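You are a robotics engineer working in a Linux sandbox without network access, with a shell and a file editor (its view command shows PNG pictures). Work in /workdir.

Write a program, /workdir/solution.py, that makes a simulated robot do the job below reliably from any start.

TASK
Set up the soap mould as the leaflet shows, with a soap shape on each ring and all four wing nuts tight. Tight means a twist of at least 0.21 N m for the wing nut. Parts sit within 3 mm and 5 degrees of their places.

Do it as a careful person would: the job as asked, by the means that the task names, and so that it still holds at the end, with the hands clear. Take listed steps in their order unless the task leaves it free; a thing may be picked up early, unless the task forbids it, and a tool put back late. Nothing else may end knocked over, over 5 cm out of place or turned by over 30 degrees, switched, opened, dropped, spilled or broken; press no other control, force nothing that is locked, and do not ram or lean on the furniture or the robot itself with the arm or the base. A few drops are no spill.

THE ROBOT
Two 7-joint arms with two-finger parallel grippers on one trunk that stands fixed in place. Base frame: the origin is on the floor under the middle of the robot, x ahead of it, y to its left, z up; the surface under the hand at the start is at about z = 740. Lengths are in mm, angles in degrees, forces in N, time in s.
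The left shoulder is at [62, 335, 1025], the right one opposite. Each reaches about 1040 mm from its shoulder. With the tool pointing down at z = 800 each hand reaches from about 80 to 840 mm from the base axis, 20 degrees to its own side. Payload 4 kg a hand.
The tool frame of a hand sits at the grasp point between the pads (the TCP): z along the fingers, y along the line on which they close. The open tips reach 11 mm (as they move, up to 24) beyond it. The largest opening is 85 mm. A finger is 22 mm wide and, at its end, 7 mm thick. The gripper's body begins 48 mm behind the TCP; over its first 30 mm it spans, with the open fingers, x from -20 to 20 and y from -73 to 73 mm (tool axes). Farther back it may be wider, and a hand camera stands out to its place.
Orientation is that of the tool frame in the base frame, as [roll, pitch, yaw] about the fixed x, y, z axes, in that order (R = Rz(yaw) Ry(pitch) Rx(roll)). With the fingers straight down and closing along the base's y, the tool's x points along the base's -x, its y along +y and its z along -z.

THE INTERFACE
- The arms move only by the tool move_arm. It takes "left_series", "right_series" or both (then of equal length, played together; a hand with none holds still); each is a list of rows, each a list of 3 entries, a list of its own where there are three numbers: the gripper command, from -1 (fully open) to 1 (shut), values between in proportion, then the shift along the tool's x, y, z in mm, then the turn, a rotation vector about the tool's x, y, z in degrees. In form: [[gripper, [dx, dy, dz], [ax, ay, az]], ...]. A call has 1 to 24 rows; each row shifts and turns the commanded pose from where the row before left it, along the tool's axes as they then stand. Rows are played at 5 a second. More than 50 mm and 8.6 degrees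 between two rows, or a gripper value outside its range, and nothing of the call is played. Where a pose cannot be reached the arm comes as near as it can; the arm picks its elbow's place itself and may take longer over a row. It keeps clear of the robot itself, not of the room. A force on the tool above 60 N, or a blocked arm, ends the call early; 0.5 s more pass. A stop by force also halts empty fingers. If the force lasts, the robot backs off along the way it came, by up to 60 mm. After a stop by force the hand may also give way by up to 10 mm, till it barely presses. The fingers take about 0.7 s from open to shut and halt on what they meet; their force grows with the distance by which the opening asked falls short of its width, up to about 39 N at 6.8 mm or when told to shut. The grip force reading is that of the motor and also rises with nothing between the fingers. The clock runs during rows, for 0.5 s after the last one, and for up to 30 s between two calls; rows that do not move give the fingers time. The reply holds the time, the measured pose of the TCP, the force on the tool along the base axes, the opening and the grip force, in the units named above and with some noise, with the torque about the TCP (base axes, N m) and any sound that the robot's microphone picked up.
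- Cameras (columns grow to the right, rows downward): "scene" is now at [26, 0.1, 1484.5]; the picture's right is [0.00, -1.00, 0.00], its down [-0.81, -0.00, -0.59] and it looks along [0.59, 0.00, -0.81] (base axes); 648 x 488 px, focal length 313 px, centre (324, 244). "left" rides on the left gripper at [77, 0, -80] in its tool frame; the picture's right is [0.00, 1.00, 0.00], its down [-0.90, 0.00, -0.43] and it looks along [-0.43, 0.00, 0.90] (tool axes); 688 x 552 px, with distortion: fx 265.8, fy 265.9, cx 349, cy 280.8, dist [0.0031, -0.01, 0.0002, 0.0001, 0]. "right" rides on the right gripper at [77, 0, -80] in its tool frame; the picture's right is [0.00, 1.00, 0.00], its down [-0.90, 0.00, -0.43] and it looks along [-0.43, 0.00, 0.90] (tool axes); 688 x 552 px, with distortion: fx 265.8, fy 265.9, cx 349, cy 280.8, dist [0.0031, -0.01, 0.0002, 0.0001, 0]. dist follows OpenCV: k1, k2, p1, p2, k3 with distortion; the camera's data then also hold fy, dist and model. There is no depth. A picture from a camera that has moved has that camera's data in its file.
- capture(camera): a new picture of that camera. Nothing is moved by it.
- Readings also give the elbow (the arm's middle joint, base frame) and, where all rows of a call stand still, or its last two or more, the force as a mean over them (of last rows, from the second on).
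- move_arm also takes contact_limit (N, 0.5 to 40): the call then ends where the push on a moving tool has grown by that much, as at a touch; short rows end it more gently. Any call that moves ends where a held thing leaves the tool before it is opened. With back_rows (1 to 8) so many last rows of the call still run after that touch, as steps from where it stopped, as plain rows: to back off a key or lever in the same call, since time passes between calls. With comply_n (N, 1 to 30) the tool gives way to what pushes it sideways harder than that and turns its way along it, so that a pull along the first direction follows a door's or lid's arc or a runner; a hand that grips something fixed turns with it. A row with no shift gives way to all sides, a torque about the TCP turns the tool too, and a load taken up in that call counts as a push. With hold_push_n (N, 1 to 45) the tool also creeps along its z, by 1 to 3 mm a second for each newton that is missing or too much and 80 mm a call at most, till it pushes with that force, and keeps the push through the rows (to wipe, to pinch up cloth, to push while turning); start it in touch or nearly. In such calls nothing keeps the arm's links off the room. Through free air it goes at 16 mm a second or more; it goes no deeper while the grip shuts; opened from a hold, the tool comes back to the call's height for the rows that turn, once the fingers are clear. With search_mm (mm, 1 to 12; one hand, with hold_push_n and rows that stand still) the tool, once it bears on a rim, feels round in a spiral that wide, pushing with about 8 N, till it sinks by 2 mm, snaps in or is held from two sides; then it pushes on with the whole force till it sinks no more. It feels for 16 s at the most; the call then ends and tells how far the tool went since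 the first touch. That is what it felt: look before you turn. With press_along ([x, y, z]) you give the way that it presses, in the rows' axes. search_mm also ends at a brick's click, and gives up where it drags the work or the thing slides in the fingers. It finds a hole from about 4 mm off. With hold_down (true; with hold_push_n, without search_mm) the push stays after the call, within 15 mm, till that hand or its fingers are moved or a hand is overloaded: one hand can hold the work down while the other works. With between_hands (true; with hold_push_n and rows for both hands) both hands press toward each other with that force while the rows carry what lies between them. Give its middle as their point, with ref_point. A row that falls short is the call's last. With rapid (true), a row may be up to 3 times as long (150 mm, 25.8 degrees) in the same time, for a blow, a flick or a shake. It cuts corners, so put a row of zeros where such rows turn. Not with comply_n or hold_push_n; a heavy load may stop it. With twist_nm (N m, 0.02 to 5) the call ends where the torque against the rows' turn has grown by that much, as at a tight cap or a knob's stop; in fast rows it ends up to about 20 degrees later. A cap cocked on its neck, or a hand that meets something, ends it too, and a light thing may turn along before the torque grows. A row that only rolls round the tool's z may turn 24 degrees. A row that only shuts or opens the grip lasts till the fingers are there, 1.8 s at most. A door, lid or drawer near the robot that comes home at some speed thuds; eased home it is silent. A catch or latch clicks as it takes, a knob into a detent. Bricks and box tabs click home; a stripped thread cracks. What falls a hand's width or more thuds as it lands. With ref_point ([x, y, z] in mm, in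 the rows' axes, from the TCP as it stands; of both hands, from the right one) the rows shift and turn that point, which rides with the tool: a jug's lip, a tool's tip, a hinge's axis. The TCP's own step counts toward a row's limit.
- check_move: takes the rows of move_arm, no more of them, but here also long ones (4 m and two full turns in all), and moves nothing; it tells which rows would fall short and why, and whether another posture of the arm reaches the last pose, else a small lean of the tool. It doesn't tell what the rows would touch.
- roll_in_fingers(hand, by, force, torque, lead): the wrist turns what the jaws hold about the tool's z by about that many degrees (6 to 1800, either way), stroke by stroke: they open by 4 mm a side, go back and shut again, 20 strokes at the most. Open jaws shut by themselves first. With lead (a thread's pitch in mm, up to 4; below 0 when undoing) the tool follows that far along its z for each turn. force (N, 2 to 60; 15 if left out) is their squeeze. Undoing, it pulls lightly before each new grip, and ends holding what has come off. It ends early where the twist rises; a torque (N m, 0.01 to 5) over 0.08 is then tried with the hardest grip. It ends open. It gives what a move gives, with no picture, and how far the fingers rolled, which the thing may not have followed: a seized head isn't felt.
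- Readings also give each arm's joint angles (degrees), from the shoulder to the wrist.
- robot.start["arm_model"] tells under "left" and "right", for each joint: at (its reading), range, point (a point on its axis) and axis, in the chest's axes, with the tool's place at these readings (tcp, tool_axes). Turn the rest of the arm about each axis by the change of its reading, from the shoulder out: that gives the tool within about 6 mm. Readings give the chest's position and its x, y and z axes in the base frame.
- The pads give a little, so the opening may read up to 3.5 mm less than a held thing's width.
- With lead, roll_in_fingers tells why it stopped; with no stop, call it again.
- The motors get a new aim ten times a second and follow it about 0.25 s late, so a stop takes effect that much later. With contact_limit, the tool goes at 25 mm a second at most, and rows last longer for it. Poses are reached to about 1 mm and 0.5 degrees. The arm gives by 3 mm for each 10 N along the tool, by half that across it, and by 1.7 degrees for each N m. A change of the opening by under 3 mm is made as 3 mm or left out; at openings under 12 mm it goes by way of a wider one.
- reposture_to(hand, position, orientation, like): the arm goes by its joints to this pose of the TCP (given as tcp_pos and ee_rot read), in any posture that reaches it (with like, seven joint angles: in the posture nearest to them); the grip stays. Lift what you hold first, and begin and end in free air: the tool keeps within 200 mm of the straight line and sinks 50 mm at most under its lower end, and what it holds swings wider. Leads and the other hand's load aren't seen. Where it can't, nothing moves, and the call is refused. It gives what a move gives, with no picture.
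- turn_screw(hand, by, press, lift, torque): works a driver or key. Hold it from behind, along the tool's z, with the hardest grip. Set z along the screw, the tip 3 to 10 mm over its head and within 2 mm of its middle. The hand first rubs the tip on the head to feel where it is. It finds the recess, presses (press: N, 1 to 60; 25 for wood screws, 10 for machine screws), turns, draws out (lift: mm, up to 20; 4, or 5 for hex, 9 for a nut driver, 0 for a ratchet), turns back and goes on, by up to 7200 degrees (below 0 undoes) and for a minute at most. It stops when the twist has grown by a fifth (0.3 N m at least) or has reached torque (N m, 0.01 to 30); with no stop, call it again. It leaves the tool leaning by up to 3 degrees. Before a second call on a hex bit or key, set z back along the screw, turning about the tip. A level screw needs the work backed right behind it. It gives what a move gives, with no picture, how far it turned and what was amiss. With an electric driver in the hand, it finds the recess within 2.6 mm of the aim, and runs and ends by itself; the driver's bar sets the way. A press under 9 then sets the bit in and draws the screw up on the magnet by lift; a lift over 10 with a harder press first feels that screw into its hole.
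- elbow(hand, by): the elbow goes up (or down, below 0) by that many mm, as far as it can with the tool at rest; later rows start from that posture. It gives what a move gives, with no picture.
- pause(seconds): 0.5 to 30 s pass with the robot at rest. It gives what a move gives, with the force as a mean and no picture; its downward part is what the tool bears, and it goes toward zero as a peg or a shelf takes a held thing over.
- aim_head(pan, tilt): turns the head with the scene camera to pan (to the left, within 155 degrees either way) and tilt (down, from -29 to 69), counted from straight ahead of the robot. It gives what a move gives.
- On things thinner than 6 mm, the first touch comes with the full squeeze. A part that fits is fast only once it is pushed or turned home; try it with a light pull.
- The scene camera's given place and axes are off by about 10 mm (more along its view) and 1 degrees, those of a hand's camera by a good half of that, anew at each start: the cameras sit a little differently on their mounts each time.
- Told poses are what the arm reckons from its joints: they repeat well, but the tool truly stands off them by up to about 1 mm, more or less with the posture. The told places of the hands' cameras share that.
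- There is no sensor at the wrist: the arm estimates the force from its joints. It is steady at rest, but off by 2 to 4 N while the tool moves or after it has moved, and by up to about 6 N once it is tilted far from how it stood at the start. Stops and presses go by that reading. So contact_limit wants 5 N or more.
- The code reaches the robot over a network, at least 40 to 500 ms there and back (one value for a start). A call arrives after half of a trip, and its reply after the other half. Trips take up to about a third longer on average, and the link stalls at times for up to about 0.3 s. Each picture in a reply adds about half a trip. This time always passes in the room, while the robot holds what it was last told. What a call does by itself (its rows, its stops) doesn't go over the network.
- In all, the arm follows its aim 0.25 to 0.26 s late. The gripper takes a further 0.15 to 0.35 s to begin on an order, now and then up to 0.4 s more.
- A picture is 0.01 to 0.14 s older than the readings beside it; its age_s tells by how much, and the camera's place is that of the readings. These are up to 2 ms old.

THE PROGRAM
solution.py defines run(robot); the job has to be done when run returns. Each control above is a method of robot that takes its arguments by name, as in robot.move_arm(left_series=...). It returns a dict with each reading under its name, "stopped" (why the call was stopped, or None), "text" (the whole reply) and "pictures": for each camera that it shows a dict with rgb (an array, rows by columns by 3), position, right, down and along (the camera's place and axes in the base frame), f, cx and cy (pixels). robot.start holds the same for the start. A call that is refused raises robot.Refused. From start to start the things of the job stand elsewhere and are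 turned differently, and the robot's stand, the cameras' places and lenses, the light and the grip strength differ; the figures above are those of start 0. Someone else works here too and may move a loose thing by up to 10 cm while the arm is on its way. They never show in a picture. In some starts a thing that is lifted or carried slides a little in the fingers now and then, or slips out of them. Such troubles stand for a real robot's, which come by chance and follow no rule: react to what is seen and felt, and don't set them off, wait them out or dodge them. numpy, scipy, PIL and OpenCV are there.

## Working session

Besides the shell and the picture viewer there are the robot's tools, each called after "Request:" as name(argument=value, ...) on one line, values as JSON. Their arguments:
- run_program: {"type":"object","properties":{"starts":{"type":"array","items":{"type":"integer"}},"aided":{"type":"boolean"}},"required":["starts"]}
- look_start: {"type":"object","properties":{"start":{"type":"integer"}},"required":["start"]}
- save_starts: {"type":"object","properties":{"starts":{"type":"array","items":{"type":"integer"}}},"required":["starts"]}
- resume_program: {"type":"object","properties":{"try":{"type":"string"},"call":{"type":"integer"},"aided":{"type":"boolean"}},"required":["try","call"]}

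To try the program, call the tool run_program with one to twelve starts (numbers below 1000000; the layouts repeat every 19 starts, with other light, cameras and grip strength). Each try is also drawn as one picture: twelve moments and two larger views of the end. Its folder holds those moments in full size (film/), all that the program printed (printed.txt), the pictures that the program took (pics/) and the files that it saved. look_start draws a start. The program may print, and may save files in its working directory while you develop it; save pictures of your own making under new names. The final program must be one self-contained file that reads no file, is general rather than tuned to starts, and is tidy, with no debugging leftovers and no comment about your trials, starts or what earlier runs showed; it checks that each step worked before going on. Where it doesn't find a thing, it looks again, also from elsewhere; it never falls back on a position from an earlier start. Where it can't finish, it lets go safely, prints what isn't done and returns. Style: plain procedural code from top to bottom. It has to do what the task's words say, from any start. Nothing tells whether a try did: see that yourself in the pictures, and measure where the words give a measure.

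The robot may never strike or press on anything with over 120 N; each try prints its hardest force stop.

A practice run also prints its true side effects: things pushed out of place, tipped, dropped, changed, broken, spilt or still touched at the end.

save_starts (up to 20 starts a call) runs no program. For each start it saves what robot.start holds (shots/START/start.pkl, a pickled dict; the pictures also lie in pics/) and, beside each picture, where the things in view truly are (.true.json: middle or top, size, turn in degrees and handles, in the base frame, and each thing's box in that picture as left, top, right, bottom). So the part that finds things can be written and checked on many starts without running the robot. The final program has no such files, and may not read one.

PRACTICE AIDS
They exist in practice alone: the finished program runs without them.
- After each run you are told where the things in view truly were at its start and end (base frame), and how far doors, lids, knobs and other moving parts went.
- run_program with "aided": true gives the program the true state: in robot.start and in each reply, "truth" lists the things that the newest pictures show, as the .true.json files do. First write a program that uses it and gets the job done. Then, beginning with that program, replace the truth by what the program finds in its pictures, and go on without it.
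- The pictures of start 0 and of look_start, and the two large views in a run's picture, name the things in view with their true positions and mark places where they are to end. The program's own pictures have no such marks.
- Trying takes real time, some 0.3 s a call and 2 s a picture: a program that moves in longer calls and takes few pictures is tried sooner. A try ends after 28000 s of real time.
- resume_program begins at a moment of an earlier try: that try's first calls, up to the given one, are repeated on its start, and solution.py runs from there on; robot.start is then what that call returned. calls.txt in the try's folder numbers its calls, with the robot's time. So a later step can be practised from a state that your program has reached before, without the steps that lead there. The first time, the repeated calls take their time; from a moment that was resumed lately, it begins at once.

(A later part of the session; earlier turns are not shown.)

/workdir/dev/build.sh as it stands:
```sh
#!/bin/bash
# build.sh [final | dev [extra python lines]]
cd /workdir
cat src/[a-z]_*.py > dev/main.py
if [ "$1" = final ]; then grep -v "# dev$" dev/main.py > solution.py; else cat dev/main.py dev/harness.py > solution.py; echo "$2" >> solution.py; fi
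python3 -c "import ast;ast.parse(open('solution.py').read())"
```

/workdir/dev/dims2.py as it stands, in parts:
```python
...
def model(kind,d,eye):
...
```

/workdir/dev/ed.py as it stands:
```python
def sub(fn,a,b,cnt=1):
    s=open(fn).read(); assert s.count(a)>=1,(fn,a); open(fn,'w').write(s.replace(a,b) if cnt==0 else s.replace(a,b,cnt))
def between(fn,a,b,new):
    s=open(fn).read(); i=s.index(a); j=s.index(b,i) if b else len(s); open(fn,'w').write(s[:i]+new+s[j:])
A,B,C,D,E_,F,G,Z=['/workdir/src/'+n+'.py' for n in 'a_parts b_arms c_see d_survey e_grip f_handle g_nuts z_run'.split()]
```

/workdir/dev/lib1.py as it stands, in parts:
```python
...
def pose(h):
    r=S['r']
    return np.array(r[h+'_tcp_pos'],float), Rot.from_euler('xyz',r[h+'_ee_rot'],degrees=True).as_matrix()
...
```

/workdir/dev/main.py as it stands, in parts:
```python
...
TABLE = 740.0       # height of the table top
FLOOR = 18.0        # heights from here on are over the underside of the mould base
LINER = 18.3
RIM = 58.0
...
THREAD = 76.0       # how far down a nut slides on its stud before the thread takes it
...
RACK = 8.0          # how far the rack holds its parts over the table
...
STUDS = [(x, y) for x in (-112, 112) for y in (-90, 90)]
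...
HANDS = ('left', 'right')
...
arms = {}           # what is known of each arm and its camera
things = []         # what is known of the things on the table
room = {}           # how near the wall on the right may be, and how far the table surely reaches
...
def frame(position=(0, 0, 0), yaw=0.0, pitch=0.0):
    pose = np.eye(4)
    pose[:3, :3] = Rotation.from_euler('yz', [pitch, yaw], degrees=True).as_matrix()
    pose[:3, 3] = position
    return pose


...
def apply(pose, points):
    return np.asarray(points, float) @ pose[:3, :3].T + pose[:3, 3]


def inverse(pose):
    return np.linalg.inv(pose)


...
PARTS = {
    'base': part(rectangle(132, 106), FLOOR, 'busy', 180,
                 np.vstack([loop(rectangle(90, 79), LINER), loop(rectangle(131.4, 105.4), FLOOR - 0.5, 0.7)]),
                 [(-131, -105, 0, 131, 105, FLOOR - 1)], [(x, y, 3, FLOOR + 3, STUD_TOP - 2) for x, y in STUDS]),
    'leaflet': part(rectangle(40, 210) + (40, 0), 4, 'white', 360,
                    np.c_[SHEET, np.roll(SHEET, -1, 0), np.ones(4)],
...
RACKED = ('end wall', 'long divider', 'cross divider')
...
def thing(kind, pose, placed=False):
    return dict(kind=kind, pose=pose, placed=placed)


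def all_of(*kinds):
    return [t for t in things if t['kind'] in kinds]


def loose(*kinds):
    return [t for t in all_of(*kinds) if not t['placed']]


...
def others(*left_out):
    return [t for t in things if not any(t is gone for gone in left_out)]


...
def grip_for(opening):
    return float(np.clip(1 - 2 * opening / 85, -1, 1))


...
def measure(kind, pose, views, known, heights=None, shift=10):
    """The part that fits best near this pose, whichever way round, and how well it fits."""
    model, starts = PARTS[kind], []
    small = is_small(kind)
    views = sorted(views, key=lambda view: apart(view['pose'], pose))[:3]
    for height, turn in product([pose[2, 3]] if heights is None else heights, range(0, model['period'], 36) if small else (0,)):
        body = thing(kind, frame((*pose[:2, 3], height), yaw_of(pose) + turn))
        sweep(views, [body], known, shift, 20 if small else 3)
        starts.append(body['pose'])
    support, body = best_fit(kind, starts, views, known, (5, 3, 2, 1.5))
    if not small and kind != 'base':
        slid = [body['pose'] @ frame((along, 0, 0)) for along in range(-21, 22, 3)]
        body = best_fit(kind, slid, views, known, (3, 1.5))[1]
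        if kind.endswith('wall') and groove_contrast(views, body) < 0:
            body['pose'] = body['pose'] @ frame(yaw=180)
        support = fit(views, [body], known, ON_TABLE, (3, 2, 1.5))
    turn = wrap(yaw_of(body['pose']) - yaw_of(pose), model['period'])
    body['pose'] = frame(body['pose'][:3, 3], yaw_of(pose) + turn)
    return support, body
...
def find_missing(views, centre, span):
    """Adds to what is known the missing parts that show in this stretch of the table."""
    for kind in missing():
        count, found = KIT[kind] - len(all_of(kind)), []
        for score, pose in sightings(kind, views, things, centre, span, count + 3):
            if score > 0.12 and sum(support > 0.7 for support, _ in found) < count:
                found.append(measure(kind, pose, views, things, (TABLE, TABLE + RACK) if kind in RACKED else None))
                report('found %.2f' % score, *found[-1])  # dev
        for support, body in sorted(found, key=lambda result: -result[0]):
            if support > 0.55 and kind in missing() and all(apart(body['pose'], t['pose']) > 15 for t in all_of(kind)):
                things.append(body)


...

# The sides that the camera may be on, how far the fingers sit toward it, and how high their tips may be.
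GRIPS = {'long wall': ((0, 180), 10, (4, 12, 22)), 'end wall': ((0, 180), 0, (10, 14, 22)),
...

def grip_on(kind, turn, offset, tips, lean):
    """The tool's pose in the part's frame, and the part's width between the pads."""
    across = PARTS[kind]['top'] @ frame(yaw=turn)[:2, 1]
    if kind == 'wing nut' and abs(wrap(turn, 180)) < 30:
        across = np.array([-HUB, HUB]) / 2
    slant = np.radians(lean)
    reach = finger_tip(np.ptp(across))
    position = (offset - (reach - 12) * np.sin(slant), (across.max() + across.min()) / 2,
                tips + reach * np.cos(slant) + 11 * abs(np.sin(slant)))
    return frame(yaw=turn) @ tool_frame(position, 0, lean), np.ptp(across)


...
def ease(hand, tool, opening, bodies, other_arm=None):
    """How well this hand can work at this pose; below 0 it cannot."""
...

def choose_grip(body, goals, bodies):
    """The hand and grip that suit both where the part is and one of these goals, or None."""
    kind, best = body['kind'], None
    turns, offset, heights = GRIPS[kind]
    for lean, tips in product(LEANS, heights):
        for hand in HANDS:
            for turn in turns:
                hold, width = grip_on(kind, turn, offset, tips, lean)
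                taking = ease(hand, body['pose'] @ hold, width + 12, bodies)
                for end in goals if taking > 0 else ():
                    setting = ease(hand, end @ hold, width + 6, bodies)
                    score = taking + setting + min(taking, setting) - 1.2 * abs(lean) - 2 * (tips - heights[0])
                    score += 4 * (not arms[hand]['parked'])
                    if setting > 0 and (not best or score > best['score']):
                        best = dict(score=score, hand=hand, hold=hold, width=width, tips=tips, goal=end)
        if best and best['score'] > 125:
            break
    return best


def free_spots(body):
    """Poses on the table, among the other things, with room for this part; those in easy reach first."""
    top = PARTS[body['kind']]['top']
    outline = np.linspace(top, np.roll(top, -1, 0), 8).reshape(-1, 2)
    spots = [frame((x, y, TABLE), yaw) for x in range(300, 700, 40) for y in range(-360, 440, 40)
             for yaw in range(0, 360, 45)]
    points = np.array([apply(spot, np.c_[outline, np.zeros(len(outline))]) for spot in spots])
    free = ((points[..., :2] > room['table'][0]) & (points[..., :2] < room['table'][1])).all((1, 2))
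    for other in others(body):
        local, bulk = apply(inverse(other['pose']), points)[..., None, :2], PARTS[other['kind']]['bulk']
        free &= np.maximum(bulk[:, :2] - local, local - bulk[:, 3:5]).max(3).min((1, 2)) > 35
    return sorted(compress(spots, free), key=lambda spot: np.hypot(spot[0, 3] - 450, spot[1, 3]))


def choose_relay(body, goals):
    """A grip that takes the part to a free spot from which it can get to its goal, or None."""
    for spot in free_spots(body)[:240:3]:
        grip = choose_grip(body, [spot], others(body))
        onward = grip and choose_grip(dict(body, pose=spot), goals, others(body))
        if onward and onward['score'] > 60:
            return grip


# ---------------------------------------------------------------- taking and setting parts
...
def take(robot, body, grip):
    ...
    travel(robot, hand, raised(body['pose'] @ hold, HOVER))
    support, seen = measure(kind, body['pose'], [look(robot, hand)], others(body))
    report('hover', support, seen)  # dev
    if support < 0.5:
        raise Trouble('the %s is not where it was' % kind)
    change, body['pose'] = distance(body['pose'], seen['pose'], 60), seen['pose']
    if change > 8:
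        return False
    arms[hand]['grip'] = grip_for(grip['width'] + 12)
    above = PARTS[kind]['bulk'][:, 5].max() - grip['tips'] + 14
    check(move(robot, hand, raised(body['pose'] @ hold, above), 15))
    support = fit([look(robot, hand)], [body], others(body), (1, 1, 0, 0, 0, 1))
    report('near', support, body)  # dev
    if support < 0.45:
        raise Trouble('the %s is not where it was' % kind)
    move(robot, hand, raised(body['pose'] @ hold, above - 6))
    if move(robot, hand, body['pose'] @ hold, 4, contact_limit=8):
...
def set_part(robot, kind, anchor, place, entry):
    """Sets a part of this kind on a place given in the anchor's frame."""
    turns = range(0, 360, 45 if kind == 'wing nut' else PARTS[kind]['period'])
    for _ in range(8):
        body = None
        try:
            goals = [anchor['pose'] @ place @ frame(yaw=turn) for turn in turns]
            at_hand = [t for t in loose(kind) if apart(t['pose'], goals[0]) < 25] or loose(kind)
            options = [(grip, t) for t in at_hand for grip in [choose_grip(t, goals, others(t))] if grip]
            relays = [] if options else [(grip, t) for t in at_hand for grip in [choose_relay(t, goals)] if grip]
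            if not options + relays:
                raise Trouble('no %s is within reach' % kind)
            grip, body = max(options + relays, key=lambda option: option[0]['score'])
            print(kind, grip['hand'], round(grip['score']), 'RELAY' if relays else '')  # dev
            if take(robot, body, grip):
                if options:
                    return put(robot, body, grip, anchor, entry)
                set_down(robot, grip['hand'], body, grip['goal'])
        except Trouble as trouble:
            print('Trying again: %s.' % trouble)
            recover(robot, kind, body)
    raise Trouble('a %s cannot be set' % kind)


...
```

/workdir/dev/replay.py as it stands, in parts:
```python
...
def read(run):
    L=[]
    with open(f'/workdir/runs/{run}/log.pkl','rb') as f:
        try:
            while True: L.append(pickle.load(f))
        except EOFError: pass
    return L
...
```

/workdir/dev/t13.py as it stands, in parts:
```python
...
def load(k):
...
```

View /tmp/o.png

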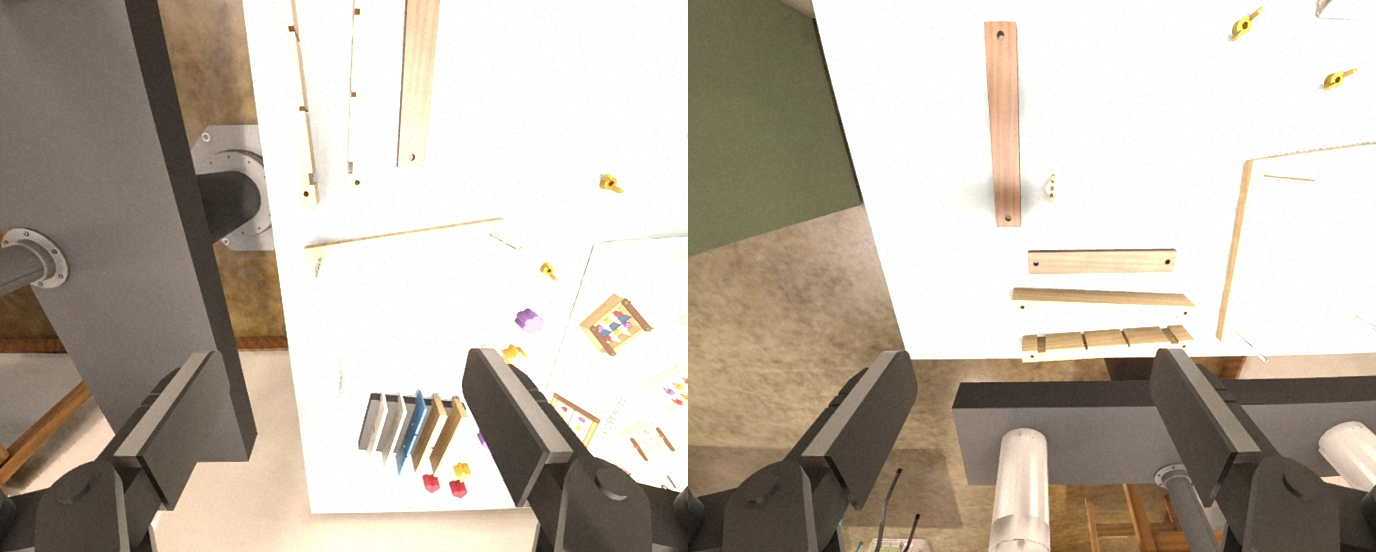

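```bash
cd /workdir; export OMP_NUM_THREADS=1; python3 - <<'E'
exec(open('/workdir/dev/ed.py').read())
between(E_,"# The sides that","def grip_on",'''# The sides that the camera may be on, how far the fingers may sit toward it, and how high their tips may be.
GRIPS = {'long wall': ((0, 180), (10,), (4, 12, 22)), 'end wall': ((0, 180), (0,), (10, 14, 22)),
         'long divider': ((0, 180), (0,), (10, 14, 22)), 'cross divider': ((0, 180), (22,), (10, 14, 22)),
         'heart': (range(0, 360, 90), (0,), (4, 9)), 'star': (range(0, 360, 36), (0,), (4, 9)),
         'flower': (range(30, 390, 60), (0,), (4, 9)), 'clamp bar': ((0, 180), (0,), (3,)),
         'wing nut': ((0, 180, 90, 270, 20, 160, 200, 340), (0, 5, -5), (3,))}
LEANS = (0, 12, -12, 24, -20, 34, -30)
SPARE = 9.0         # how much wider than the part the fingers open
HOVER = 90.0


''')
between(E_,"def choose_grip","def free_spots",'''def grips_for(body, bodies):
    """The grips that reach the part where it is, in groups from the plainest on."""
    turns, offsets, heights = GRIPS[body['kind']]
    for offset, lean, tips in product(offsets, LEANS, heights):
        group = []
        for hand, turn in product(HANDS, turns):
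            hold, width = grip_on(body['kind'], turn, offset, tips, lean)
            taking = ease(hand, body['pose'] @ hold, width + SPARE, bodies)
            merit = 4 * (not arms[hand]['parked']) - 1.2 * abs(lean) - 2 * (tips - heights[0] + abs(offset - offsets[0]))
            if taking > 0:
                group.append(dict(hand=hand, hold=hold, width=width, tips=tips, taking=taking, merit=merit))
        yield group


def best_grip(groups, goals, bodies):
    """The grip that also suits one of these goals best, or None."""
    best = None
    for group in groups:
        for grip, goal in product(group, goals):
            setting = ease(grip['hand'], goal @ grip['hold'], grip['width'] + 6, bodies)
            score = grip['merit'] + grip['taking'] + setting + min(grip['taking'], setting)
            if setting > 0 and (not best or score > best['score']):
                best = dict(grip, score=score, goal=goal)
        if best and best['score'] > 125:
            break
    return best


def choose_grip(body, goals):
    return best_grip(grips_for(body, others(body)), goals, others(body))


''')
between(E_,"def choose_relay",None,'''def choose_relay(body, goals):
    """A grip that takes the part to a free spot from which it can get to its goal, or None."""
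    groups = list(grips_for(body, others(body)))
    for spot in free_spots(body)[:240:3]:
        grip = best_grip(groups, [spot], others(body))
        onward = grip and best_grip(grips_for(dict(body, pose=spot), others(body)), goals, others(body))
        if onward and onward['score'] > 60:
            return grip
''')
sub(F,"choose_grip(t, goals, others(t))","choose_grip(t, goals)")
sub(F,"grip_for(grip['width'] + 12)","grip_for(grip['width'] + SPARE)")
sub(C,"""    for height, turn in product([pose[2, 3]] if heights is None else heights, range(0, model['period'], 36) if small else (0,)):
""","""    if heights is None:
        heights = {round(pose[2, 3])} | ({TABLE, TABLE + RACK} if kind in RACKED else set())
    for height, turn in product(heights, range(0, model['period'], 36) if small else (0,)):
""")
sub(C,"heights = {round(pose[2, 3])} |","heights = {pose[2, 3]} |")
sub(D,"found.append(measure(kind, pose, views, things, (TABLE, TABLE + RACK) if kind in RACKED else None))","found.append(measure(kind, pose, views, things))")
E
dev/build.sh dev "VERBOSE=True"; cat > dev/t15.py <<'E'
# whole plan on real surveys; "mc" adds random tight nuts
import sys,pickle,time; sys.path.insert(0,'dev')
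from main import *
V=pickle.load(open('dev/surveys.pkl','rb')); rng=np.random.default_rng(1)
jobs=[('long wall',frame((0,y,FLOOR),a)) for y,a in ((-90,0),(90,180))]+[('end wall',frame((x,0,FLOOR),a)) for x,a in ((97,90),(-97,-90))]+[('long divider',frame((0,0,LINER)))]+[('cross divider',frame((x,0,LINER),90)) for x in (31,-31)]
jobs+=[(k,frame((s*x,s*41,LINER),90+90*s)) for k,x in (('flower',-62),('star',0),('heart',62)) for s in (1,-1)]+[('clamp bar',frame((x,0,RIM),90)) for x in (112,-112)]+[('wing nut',frame((x,y,THREAD))) for x,y in STUDS]
for run in list(V)[int(sys.argv[1])::2]:
    a,t,r=V[run]; arms.update(a); things[:]=t; room.update(r); base=all_of('base')[0]['pose']; out=[]; t0=time.time(); first=[dict(x) for x in things]
    for kind,place in jobs:
        goals=[base@place@frame(yaw=t) for t in range(0,360,45 if kind=='wing nut' else PARTS[kind]['period'])]
        o=[x for x in [(choose_grip(b,goals),b) for b in loose(kind)] if x[0]]
        if not o:
            o=[x for x in [(choose_relay(b,goals),b) for b in loose(kind)] if x[0]]
            if not o: out.append(kind+':NONE'); continue
            g,b=max(o,key=lambda x:x[0]['score']); b['pose']=g['goal']; out.append('RELAY%s%d'%(g['hand'][0],g['score'])); o=[(choose_grip(b,goals),b)]
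        g,b=max(o,key=lambda x:x[0]['score'])
        lean=np.degrees(np.arccos(min(1,-g["hold"][2,2])))
        if g['score']<90: out.append('%s%s%d/%d'%(kind[:2],g['hand'][0].upper(),g['score'],lean))
        b['pose']=g['goal']; b['placed']=True
    n=bad=0
    while n<12:
        p=frame((rng.uniform(250,800),rng.uniform(-50,450),TABLE),rng.uniform(0,360))
        gaps={o['kind']+str(i):np.maximum(PARTS[o['kind']]['bulk'][:,:2]-l,l-PARTS[o['kind']]['bulk'][:,3:5]).max(1).min() for i,o in enumerate(first) if o['kind'] in('base','leaflet') for l in [apply(inverse(o['pose']),p[:3,3])[:2]]}
        if not 38<min(gaps.values())<55 or apply(inverse(all_of('leaflet')[0]['pose']),p[:3,3])[0]>70: continue
        n+=1
        if not any(grips_for(thing('wing nut',p),things)): bad+=1; out.append('[bad %s %s]'%(p[:2,3].round(),[int(g) for g in gaps.values()]))
    print(run[4:],' '.join(out),round(time.time()-t0),flush=True)
E
python3 dev/t15.py 0 > /tmp/a.txt & python3 dev/t15.py 1; wait; cat /tmp/a.txt
```

```text
start20  19
start24 loL79/34 16
start27  17
start30  105
start4 flR58/20 21
start10 wiL68/29 53
start14 loL75/23 17
start19 RELAYr130 108
start21  44
start25 enR82/20 18
start3  15
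start31  27
start7  11
start18 RELAYr79 RELAYr126 66
```

```bash
cd /workdir; dev/build.sh dev "VERBOSE=True"; python3 -m pyflakes dev/main.py 2>/dev/null | head
```

```text
(no output)
```

Request:
run_program(starts=[14,5,18,32,34,35,36], aided=true)

```text
start 14: the program ran to its end; ended at 2084 s after 1070 calls; force stops 0; side effects: none; picture: runs/026_start14/film.png
truly, at the start (base frame, mm): mould base middle [411.0, 106.0, 781.0], turned -86.0 degrees; long divider middle [293.0, -171.0, 768.0], turned -82.0 degrees; long wall middle [214.0, 435.0, 760.0], turned -91.0 degrees; end wall middle [327.0, -167.0, 768.0], turned -82.0 degrees; cross divider middle [230.0, -180.0, 768.0], turned -82.0 degrees; clamp bar middle [360.0, 371.0, 746.0], turned 85.0 degrees; long wall middle [378.0, 596.0, 760.0], turned -23.0 degrees; end wall middle [364.0, -161.0, 768.0], turned -82.0 degrees; cross divider middle [261.0, -176.0, 768.0], turned -82.0 degrees; clamp bar middle [484.0, 369.0, 746.0], turned 89.0 degrees; soap heart middle [544.0, -215.0, 752.0], turned 22.0 degrees; soap star middle [463.0, -295.0, 752.0], turned 25.0 degrees; soap flower middle [633.0, -122.0, 752.0], turned 67.0 degrees; soap flower middle [583.0, 77.0, 752.0], turned -120.0 degrees; soap star middle [541.0, -104.0, 752.0], turned -69.0 degrees; soap heart middle [245.0, 17.0, 752.0], turned 138.0 degrees
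truly, at the end (base frame, mm): mould base middle [410.0, 107.0, 781.0], turned -87.0 degrees; long divider middle [411.0, 107.0, 778.0], turned -87.0 degrees; long wall middle [321.0, 102.0, 778.0], turned -86.0 degrees; end wall middle [416.0, 10.0, 778.0], turned 4.0 degrees; cross divider middle [413.0, 76.0, 778.0], turned 4.0 degrees; clamp bar middle [418.0, -4.0, 804.0], turned -176.0 degrees; long wall middle [501.0, 113.0, 778.0], turned 93.0 degrees; end wall middle [405.0, 204.0, 778.0], turned -176.0 degrees; cross divider middle [409.0, 138.0, 778.0], turned 4.0 degrees; clamp bar middle [404.0, 218.0, 804.0], turned -177.0 degrees; soap heart middle [457.0, 48.0, 770.0], turned 94.0 degrees; soap star middle [451.0, 110.0, 770.0], turned 93.0 degrees; soap flower middle [375.0, 43.0, 770.0], turned 33.0 degrees; soap flower middle [448.0, 172.0, 770.0], turned -86.0 degrees; soap star middle [370.0, 104.0, 770.0], turned -158.0 degrees; soap heart middle [366.0, 166.0, 770.0], turned -86.0 degrees
Trying again: no wing nut is within reach.
Done: the mould is set up and its nuts are tight.

start 5: the program ran to its end; ended at 336 s after 147 calls; force stops 0; side effects: none; picture: runs/026_start5/film.png
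truly, at the start (base frame, mm): mould base middle [390.0, 58.0, 781.0], turned -2.0 degrees; long divider middle [321.0, -162.0, 768.0], turned -98.0 degrees; long wall middle [230.0, 379.0, 760.0], turned -88.0 degrees; end wall middle [355.0, -166.0, 768.0], turned -98.0 degrees; cross divider middle [257.0, -153.0, 768.0], turned -98.0 degrees; clamp bar middle [370.0, 435.0, 746.0], turned -89.0 degrees; long wall middle [292.0, 418.0, 760.0], turned 84.0 degrees; end wall middle [392.0, -171.0, 768.0], turned -98.0 degrees; cross divider middle [289.0, -157.0, 768.0], turned -98.0 degrees; clamp bar middle [477.0, 318.0, 746.0], turned -120.0 degrees; soap heart middle [646.0, -192.0, 752.0], turned 24.0 degrees; soap star middle [433.0, -339.0, 752.0], turned 108.0 degrees; soap flower middle [506.0, -110.0, 752.0], turned -150.0 degrees; soap flower middle [553.0, -321.0, 752.0], turned -148.0 degrees; soap star middle [475.0, -252.0, 752.0], turned -158.0 degrees; soap heart middle [212.0, -14.0, 752.0], turned 66.0 degrees
truly, at the end (base frame, mm): mould base middle [390.0, 58.0, 781.0], turned -2.0 degrees; long divider middle [321.0, -162.0, 768.0], turned -98.0 degrees; long wall middle [389.0, -32.0, 778.0], turned -2.0 degrees; end wall middle [355.0, -166.0, 768.0], turned -98.0 degrees; cross divider middle [257.0, -153.0, 768.0], turned -98.0 degrees; clamp bar middle [370.0, 435.0, 746.0], turned -89.0 degrees; long wall middle [394.0, 147.0, 778.0], turned 178.0 degrees; end wall middle [392.0, -171.0, 768.0], turned -98.0 degrees; cross divider middle [289.0, -157.0, 768.0], turned -98.0 degrees; clamp bar middle [477.0, 318.0, 746.0], turned -120.0 degrees; soap heart middle [646.0, -192.0, 752.0], turned 24.0 degrees; soap star middle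 [433.0, -339.0, 752.0], turned 108.0 degrees; soap flower middle [506.0, -110.0, 752.0], turned -150.0 degrees; soap flower middle [553.0, -321.0, 752.0], turned -148.0 degrees; soap star middle [475.0, -252.0, 752.0], turned -158.0 degrees; soap heart middle [212.0, -14.0, 752.0], turned 66.0 degrees
Giving up: it found no way there; nothing moved.
Not done: 2 x clamp bar to set, 2 x end wall to set, 1 x long divider to set, 2 x cross divider to set, 2 x heart to set, 2 x flower to set, 2 x star

start 18: the program ran to its end; ended at 1326 s after 845 calls; force stops 0; side effects: none; picture: runs/026_start18/film.png
truly, at the start (base frame, mm): mould base middle [595.0, -30.0, 781.0], turned -90.0 degrees; long divider middle [484.0, -365.0, 768.0], turned -88.0 degrees; long wall middle [432.0, 169.0, 760.0], turned -84.0 degrees; end wall middle [738.0, -348.0, 760.0], turned 96.0 degrees; cross divider middle [420.0, -368.0, 768.0], turned -88.0 degrees; clamp bar middle [645.0, 222.0, 746.0], turned -80.0 degrees; long wall middle [507.0, 356.0, 760.0], turned -88.0 degrees; end wall middle [449.0, -140.0, 760.0], turned -93.0 degrees; cross divider middle [452.0, -366.0, 768.0], turned -88.0 degrees; clamp bar middle [759.0, 468.0, 746.0], turned 25.0 degrees; soap heart middle [758.0, -81.0, 752.0], turned -121.0 degrees; soap star middle [560.0, -221.0, 752.0], turned -88.0 degrees; soap flower middle [764.0, -12.0, 752.0], turned -134.0 degrees; soap flower middle [625.0, -295.0, 752.0], turned 70.0 degrees; soap star middle [508.0, -503.0, 752.0], turned 111.0 degrees; soap heart middle [643.0, -369.0, 752.0], turned 10.0 degrees
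truly, at the end (base frame, mm): mould base middle [595.0, -29.0, 781.0], turned -90.0 degrees; long divider middle [596.0, -29.0, 778.0], turned -90.0 degrees; long wall middle [686.0, -30.0, 778.0], turned 90.0 degrees; end wall middle [596.0, 68.0, 778.0], turned 180.0 degrees; cross divider middle [596.0, -60.0, 778.0], turned 0.0 degrees; clamp bar middle [596.0, 83.0, 804.0], turned 0.0 degrees; long wall middle [505.0, -29.0, 778.0], turned -90.0 degrees; end wall middle [595.0, -126.0, 778.0], turned 0.0 degrees; cross divider middle [595.0, 2.0, 778.0], turned 0.0 degrees; clamp bar middle [595.0, -141.0, 804.0], turned 0.0 degrees; soap heart middle [637.0, -92.0, 770.0], turned 90.0 degrees; soap star middle [554.0, -29.0, 770.0], turned 126.0 degrees; soap flower middle [637.0, 32.0, 770.0], turned -30.0 degrees; soap flower middle [555.0, -92.0, 770.0], turned -90.0 degrees; soap star middle [637.0, -31.0, 770.0], turned 162.0 degrees; soap heart middle [555.0, 34.0, 770.0], turned -90.0 degrees
heart right 126 RELAY
Trying again: no wing nut is within reach.
Trying again: the wing nut is not where it was.
Trying again: no wing nut is within reach.
Trying again: no wing nut is within reach.
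Trying again: no wing nut is within reach.
Trying again: no wing nut is within reach.
Trying again: no wing nut is within reach.
Trying again: no wing nut is within reach.
Trying again: no wing nut is within reach.
Giving up: a wing nut cannot be set.
Not done: 1 x wing nut to set, 4 x wing nut to tighten.

start 32: the program ran to its end; ended at 960 s after 607 calls; force stops 0; side effects: none; picture: runs/026_start32/film.png
truly, at the start (base frame, mm): mould base middle [494.0, -76.0, 781.0], turned -170.0 degrees; long divider middle [438.0, -351.0, 768.0], turned -95.0 degrees; long wall middle [362.0, 365.0, 760.0], turned 85.0 degrees; end wall middle [472.0, -353.0, 768.0], turned -95.0 degrees; cross divider middle [375.0, -345.0, 768.0], turned -95.0 degrees; clamp bar middle [512.0, 259.0, 746.0], turned -84.0 degrees; long wall middle [452.0, 289.0, 760.0], turned 89.0 degrees; end wall middle [651.0, -322.0, 760.0], turned 89.0 degrees; cross divider middle [406.0, -348.0, 768.0], turned -95.0 degrees; clamp bar middle [575.0, 219.0, 746.0], turned -93.0 degrees; soap heart middle [745.0, -350.0, 752.0], turned -171.0 degrees; soap star middle [608.0, -476.0, 752.0], turned 101.0 degrees; soap flower middle [607.0, -268.0, 752.0], turned 30.0 degrees; soap flower middle [581.0, -368.0, 752.0], turned -19.0 degrees; soap star middle [733.0, -408.0, 752.0], turned 39.0 degrees; soap heart middle [717.0, -254.0, 752.0], turned -89.0 degrees
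truly, at the end (base frame, mm): mould base middle [494.0, -76.0, 781.0], turned -170.0 degrees; long divider middle [438.0, -351.0, 768.0], turned -95.0 degrees; long wall middle [510.0, -165.0, 778.0], turned 10.0 degrees; end wall middle [472.0, -353.0, 768.0], turned -95.0 degrees; cross divider middle [375.0, -345.0, 768.0], turned -95.0 degrees; clamp bar middle [512.0, 259.0, 746.0], turned -84.0 degrees; long wall middle [500.0, -100.0, 778.0], turned 23.0 degrees; end wall middle [651.0, -322.0, 760.0], turned 89.0 degrees; cross divider middle [406.0, -348.0, 768.0], turned -95.0 degrees; clamp bar middle [575.0, 219.0, 746.0], turned -93.0 degrees; soap heart middle [745.0, -350.0, 752.0], turned -171.0 degrees; soap star middle [608.0, -476.0, 752.0], turned 101.0 degrees; soap flower middle [607.0, -268.0, 752.0], turned 30.0 degrees; soap flower middle [581.0, -368.0, 752.0], turned -19.0 degrees; soap star middle [733.0, -408.0, 752.0], turned 39.0 degrees; soap heart middle [717.0, -254.0, 752.0], turned -89.0 degrees
Trying again: the hand was stopped in row 16 (left hand): the held thing left the tool; the commanded pose is now the measured one.
Trying again: the long wall is not where it was.
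Trying again: no long wall is within reach.
Trying again: no long wall is within reach.
Trying again: no long wall is within reach.
Trying again: no long wall is within reach.
Trying again: no long wall is within reach.
Trying again: no long wall is within reach.
Trying again: no long wall is within reach.
Trying again: no long wall is within reach.
Giving up: a long wall cannot be set.
Not done: 1 x long wall to set, 2 x clamp bar to set, 2 x end wall to set, 1 x long divider to set, 2 x cross divider to set, 2 x heart to set, 2 x fl

start 34: the program ran to its end; ended at 2109 s after 1103 calls; force stops 0; side effects: none; picture: runs/026_start34/film.png
truly, at the start (base frame, mm): mould base middle [445.0, 78.0, 781.0], turned -89.0 degrees; long divider middle [350.0, -185.0, 768.0], turned -90.0 degrees; long wall middle [295.0, 372.0, 760.0], turned -90.0 degrees; end wall middle [384.0, -185.0, 768.0], turned -90.0 degrees; cross divider middle [286.0, -184.0, 768.0], turned -90.0 degrees; clamp bar middle [420.0, 358.0, 746.0], turned -92.0 degrees; long wall middle [362.0, 360.0, 760.0], turned 90.0 degrees; end wall middle [551.0, -150.0, 760.0], turned -168.0 degrees; cross divider middle [318.0, -184.0, 768.0], turned -90.0 degrees; clamp bar middle [491.0, 407.0, 746.0], turned -92.0 degrees; soap heart middle [524.0, -293.0, 752.0], turned -76.0 degrees; soap star middle [494.0, -364.0, 752.0], turned -7.0 degrees; soap flower middle [275.0, 31.0, 752.0], turned -9.0 degrees; soap flower middle [641.0, -260.0, 752.0], turned 76.0 degrees; soap star middle [552.0, -228.0, 752.0], turned 128.0 degrees; soap heart middle [600.0, 137.0, 752.0], turned -136.0 degrees
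truly, at the end (base frame, mm): mould base middle [445.0, 78.0, 781.0], turned -90.0 degrees; long divider middle [444.0, 78.0, 778.0], turned -89.0 degrees; long wall middle [354.0, 77.0, 778.0], turned -90.0 degrees; end wall middle [445.0, -19.0, 778.0], turned 0.0 degrees; cross divider middle [444.0, 47.0, 778.0], turned -180.0 degrees; clamp bar middle [445.0, -34.0, 804.0], turned 0.0 degrees; long wall middle [535.0, 78.0, 778.0], turned 90.0 degrees; end wall middle [442.0, 175.0, 778.0], turned -180.0 degrees; cross divider middle [443.0, 109.0, 778.0], turned 0.0 degrees; clamp bar middle [443.0, 190.0, 804.0], turned 0.0 degrees; soap heart middle [486.0, 16.0, 770.0], turned 91.0 degrees; soap star middle [485.0, 80.0, 770.0], turned 18.0 degrees; soap flower middle [485.0, 140.0, 770.0], turned 30.0 degrees; soap flower middle [404.0, 15.0, 770.0], turned 31.0 degrees; soap star middle [404.0, 80.0, 770.0], turned -17.0 degrees; soap heart middle [403.0, 140.0, 770.0], turned -89.0 degrees
Done: the mould is set up and its nuts are tight.

start 35: the program ran to its end; ended at 2174 s after 1081 calls; force stops 0; side effects: none; picture: runs/026_start35/film.png
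truly, at the start (base frame, mm): mould base middle [507.0, 101.0, 781.0], turned -16.0 degrees; long divider middle [435.0, -206.0, 768.0], turned -93.0 degrees; long wall middle [397.0, 416.0, 760.0], turned -87.0 degrees; end wall middle [469.0, -208.0, 768.0], turned -93.0 degrees; cross divider middle [371.0, -203.0, 768.0], turned -93.0 degrees; clamp bar middle [503.0, 459.0, 746.0], turned -81.0 degrees; long wall middle [445.0, 425.0, 760.0], turned 90.0 degrees; end wall middle [507.0, -209.0, 768.0], turned -93.0 degrees; cross divider middle [403.0, -205.0, 768.0], turned -93.0 degrees; clamp bar middle [572.0, 405.0, 746.0], turned -88.0 degrees; soap heart middle [645.0, -277.0, 752.0], turned -8.0 degrees; soap star middle [775.0, -110.0, 752.0], turned -40.0 degrees; soap flower middle [631.0, -378.0, 752.0], turned -36.0 degrees; soap flower middle [644.0, -206.0, 752.0], turned -165.0 degrees; soap star middle [702.0, -183.0, 752.0], turned -158.0 degrees; soap heart middle [571.0, -109.0, 752.0], turned 66.0 degrees
truly, at the end (base frame, mm): mould base middle [507.0, 101.0, 781.0], turned -17.0 degrees; long divider middle [507.0, 101.0, 778.0], turned -17.0 degrees; long wall middle [481.0, 15.0, 778.0], turned -17.0 degrees; end wall middle [415.0, 130.0, 778.0], turned -107.0 degrees; cross divider middle [478.0, 110.0, 778.0], turned 73.0 degrees; clamp bar middle [615.0, 68.0, 804.0], turned 73.0 degrees; long wall middle [534.0, 188.0, 778.0], turned 163.0 degrees; end wall middle [600.0, 73.0, 778.0], turned 73.0 degrees; cross divider middle [537.0, 92.0, 778.0], turned 73.0 degrees; clamp bar middle [401.0, 134.0, 804.0], turned 73.0 degrees; soap heart middle [437.0, 81.0, 770.0], turned -17.0 degrees; soap star middle [522.0, 142.0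, 770.0], turned -53.0 degrees; soap flower middle [461.0, 159.0, 770.0], turned -137.0 degrees; soap flower middle [556.0, 44.0, 770.0], turned -77.0 degrees; soap star middle [494.0, 62.0, 770.0], turned 127.0 degrees; soap heart middle [579.0, 123.0, 770.0], turned 162.0 degrees
Done: the mould is set up and its nuts are tight.

start 36: the program ran to its end; ended at 2037 s after 1019 calls; force stops 0; side effects: none; picture: runs/026_start36/film.png
truly, at the start (base frame, mm): mould base middle [476.0, -57.0, 781.0], turned -94.0 degrees; long divider middle [419.0, -360.0, 768.0], turned -88.0 degrees; long wall middle [325.0, 231.0, 760.0], turned -91.0 degrees; end wall middle [324.0, -91.0, 760.0], turned -87.0 degrees; cross divider middle [355.0, -363.0, 768.0], turned -88.0 degrees; clamp bar middle [475.0, 211.0, 746.0], turned -92.0 degrees; long wall middle [380.0, 252.0, 760.0], turned 84.0 degrees; end wall middle [491.0, -358.0, 768.0], turned -88.0 degrees; cross divider middle [387.0, -362.0, 768.0], turned -88.0 degrees; clamp bar middle [713.0, 249.0, 746.0], turned -9.0 degrees; soap heart middle [757.0, -436.0, 752.0], turned 144.0 degrees; soap star middle [487.0, -543.0, 752.0], turned 75.0 degrees; soap flower middle [595.0, -361.0, 752.0], turned -109.0 degrees; soap flower middle [576.0, -253.0, 752.0], turned 39.0 degrees; soap star middle [581.0, -461.0, 752.0], turned 73.0 degrees; soap heart middle [662.0, -388.0, 752.0], turned 91.0 degrees
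truly, at the end (base frame, mm): mould base middle [476.0, -56.0, 781.0], turned -94.0 degrees; long divider middle [476.0, -56.0, 778.0], turned -94.0 degrees; long wall middle [386.0, -50.0, 778.0], turned -94.0 degrees; end wall middle [469.0, -153.0, 778.0], turned -4.0 degrees; cross divider middle [474.0, -87.0, 778.0], turned -4.0 degrees; clamp bar middle [483.0, 56.0, 804.0], turned -4.0 degrees; long wall middle [566.0, -63.0, 778.0], turned 86.0 degrees; end wall middle [482.0, 41.0, 778.0], turned 176.0 degrees; cross divider middle [478.0, -25.0, 778.0], turned -4.0 degrees; clamp bar middle [469.0, -168.0, 804.0], turned 176.0 degrees; soap heart middle [440.0, 9.0, 770.0], turned -94.0 degrees; soap star middle [435.0, -52.0, 770.0], turned -22.0 degrees; soap flower middle [430.0, -115.0, 770.0], turned -155.0 degrees; soap flower middle [521.0, 4.0, 770.0], turned 26.0 degrees; soap star middle [516.0, -60.0, 770.0], turned 158.0 degrees; soap heart middle [513.0, -121.0, 770.0], turned 86.0 degrees
clamp bar left 157 RELAY
Done: the mould is set up and its nuts are tight.
```

```bash
cd /workdir; ls; wc -l src/*.py; ls runs | tail -20
```

```text
dev
pics
runs
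shots
solution.py
src
start0
  269 src/a_parts.py
  240 src/b_arms.py
  329 src/c_see.py
  235 src/d_survey.py
  117 src/e_grip.py
  293 src/f_handle.py
   99 src/g_nuts.py
   68 src/z_run.py
 1650 total
024_start9
025_start19
025_start20
025_start21
025_start24
025_start25
025_start27
025_start3
025_start30
025_start31
025_start4
025_start7
025_start9
026_start14
026_start18
026_start32
026_start34
026_start35
026_start36
026_start5
```

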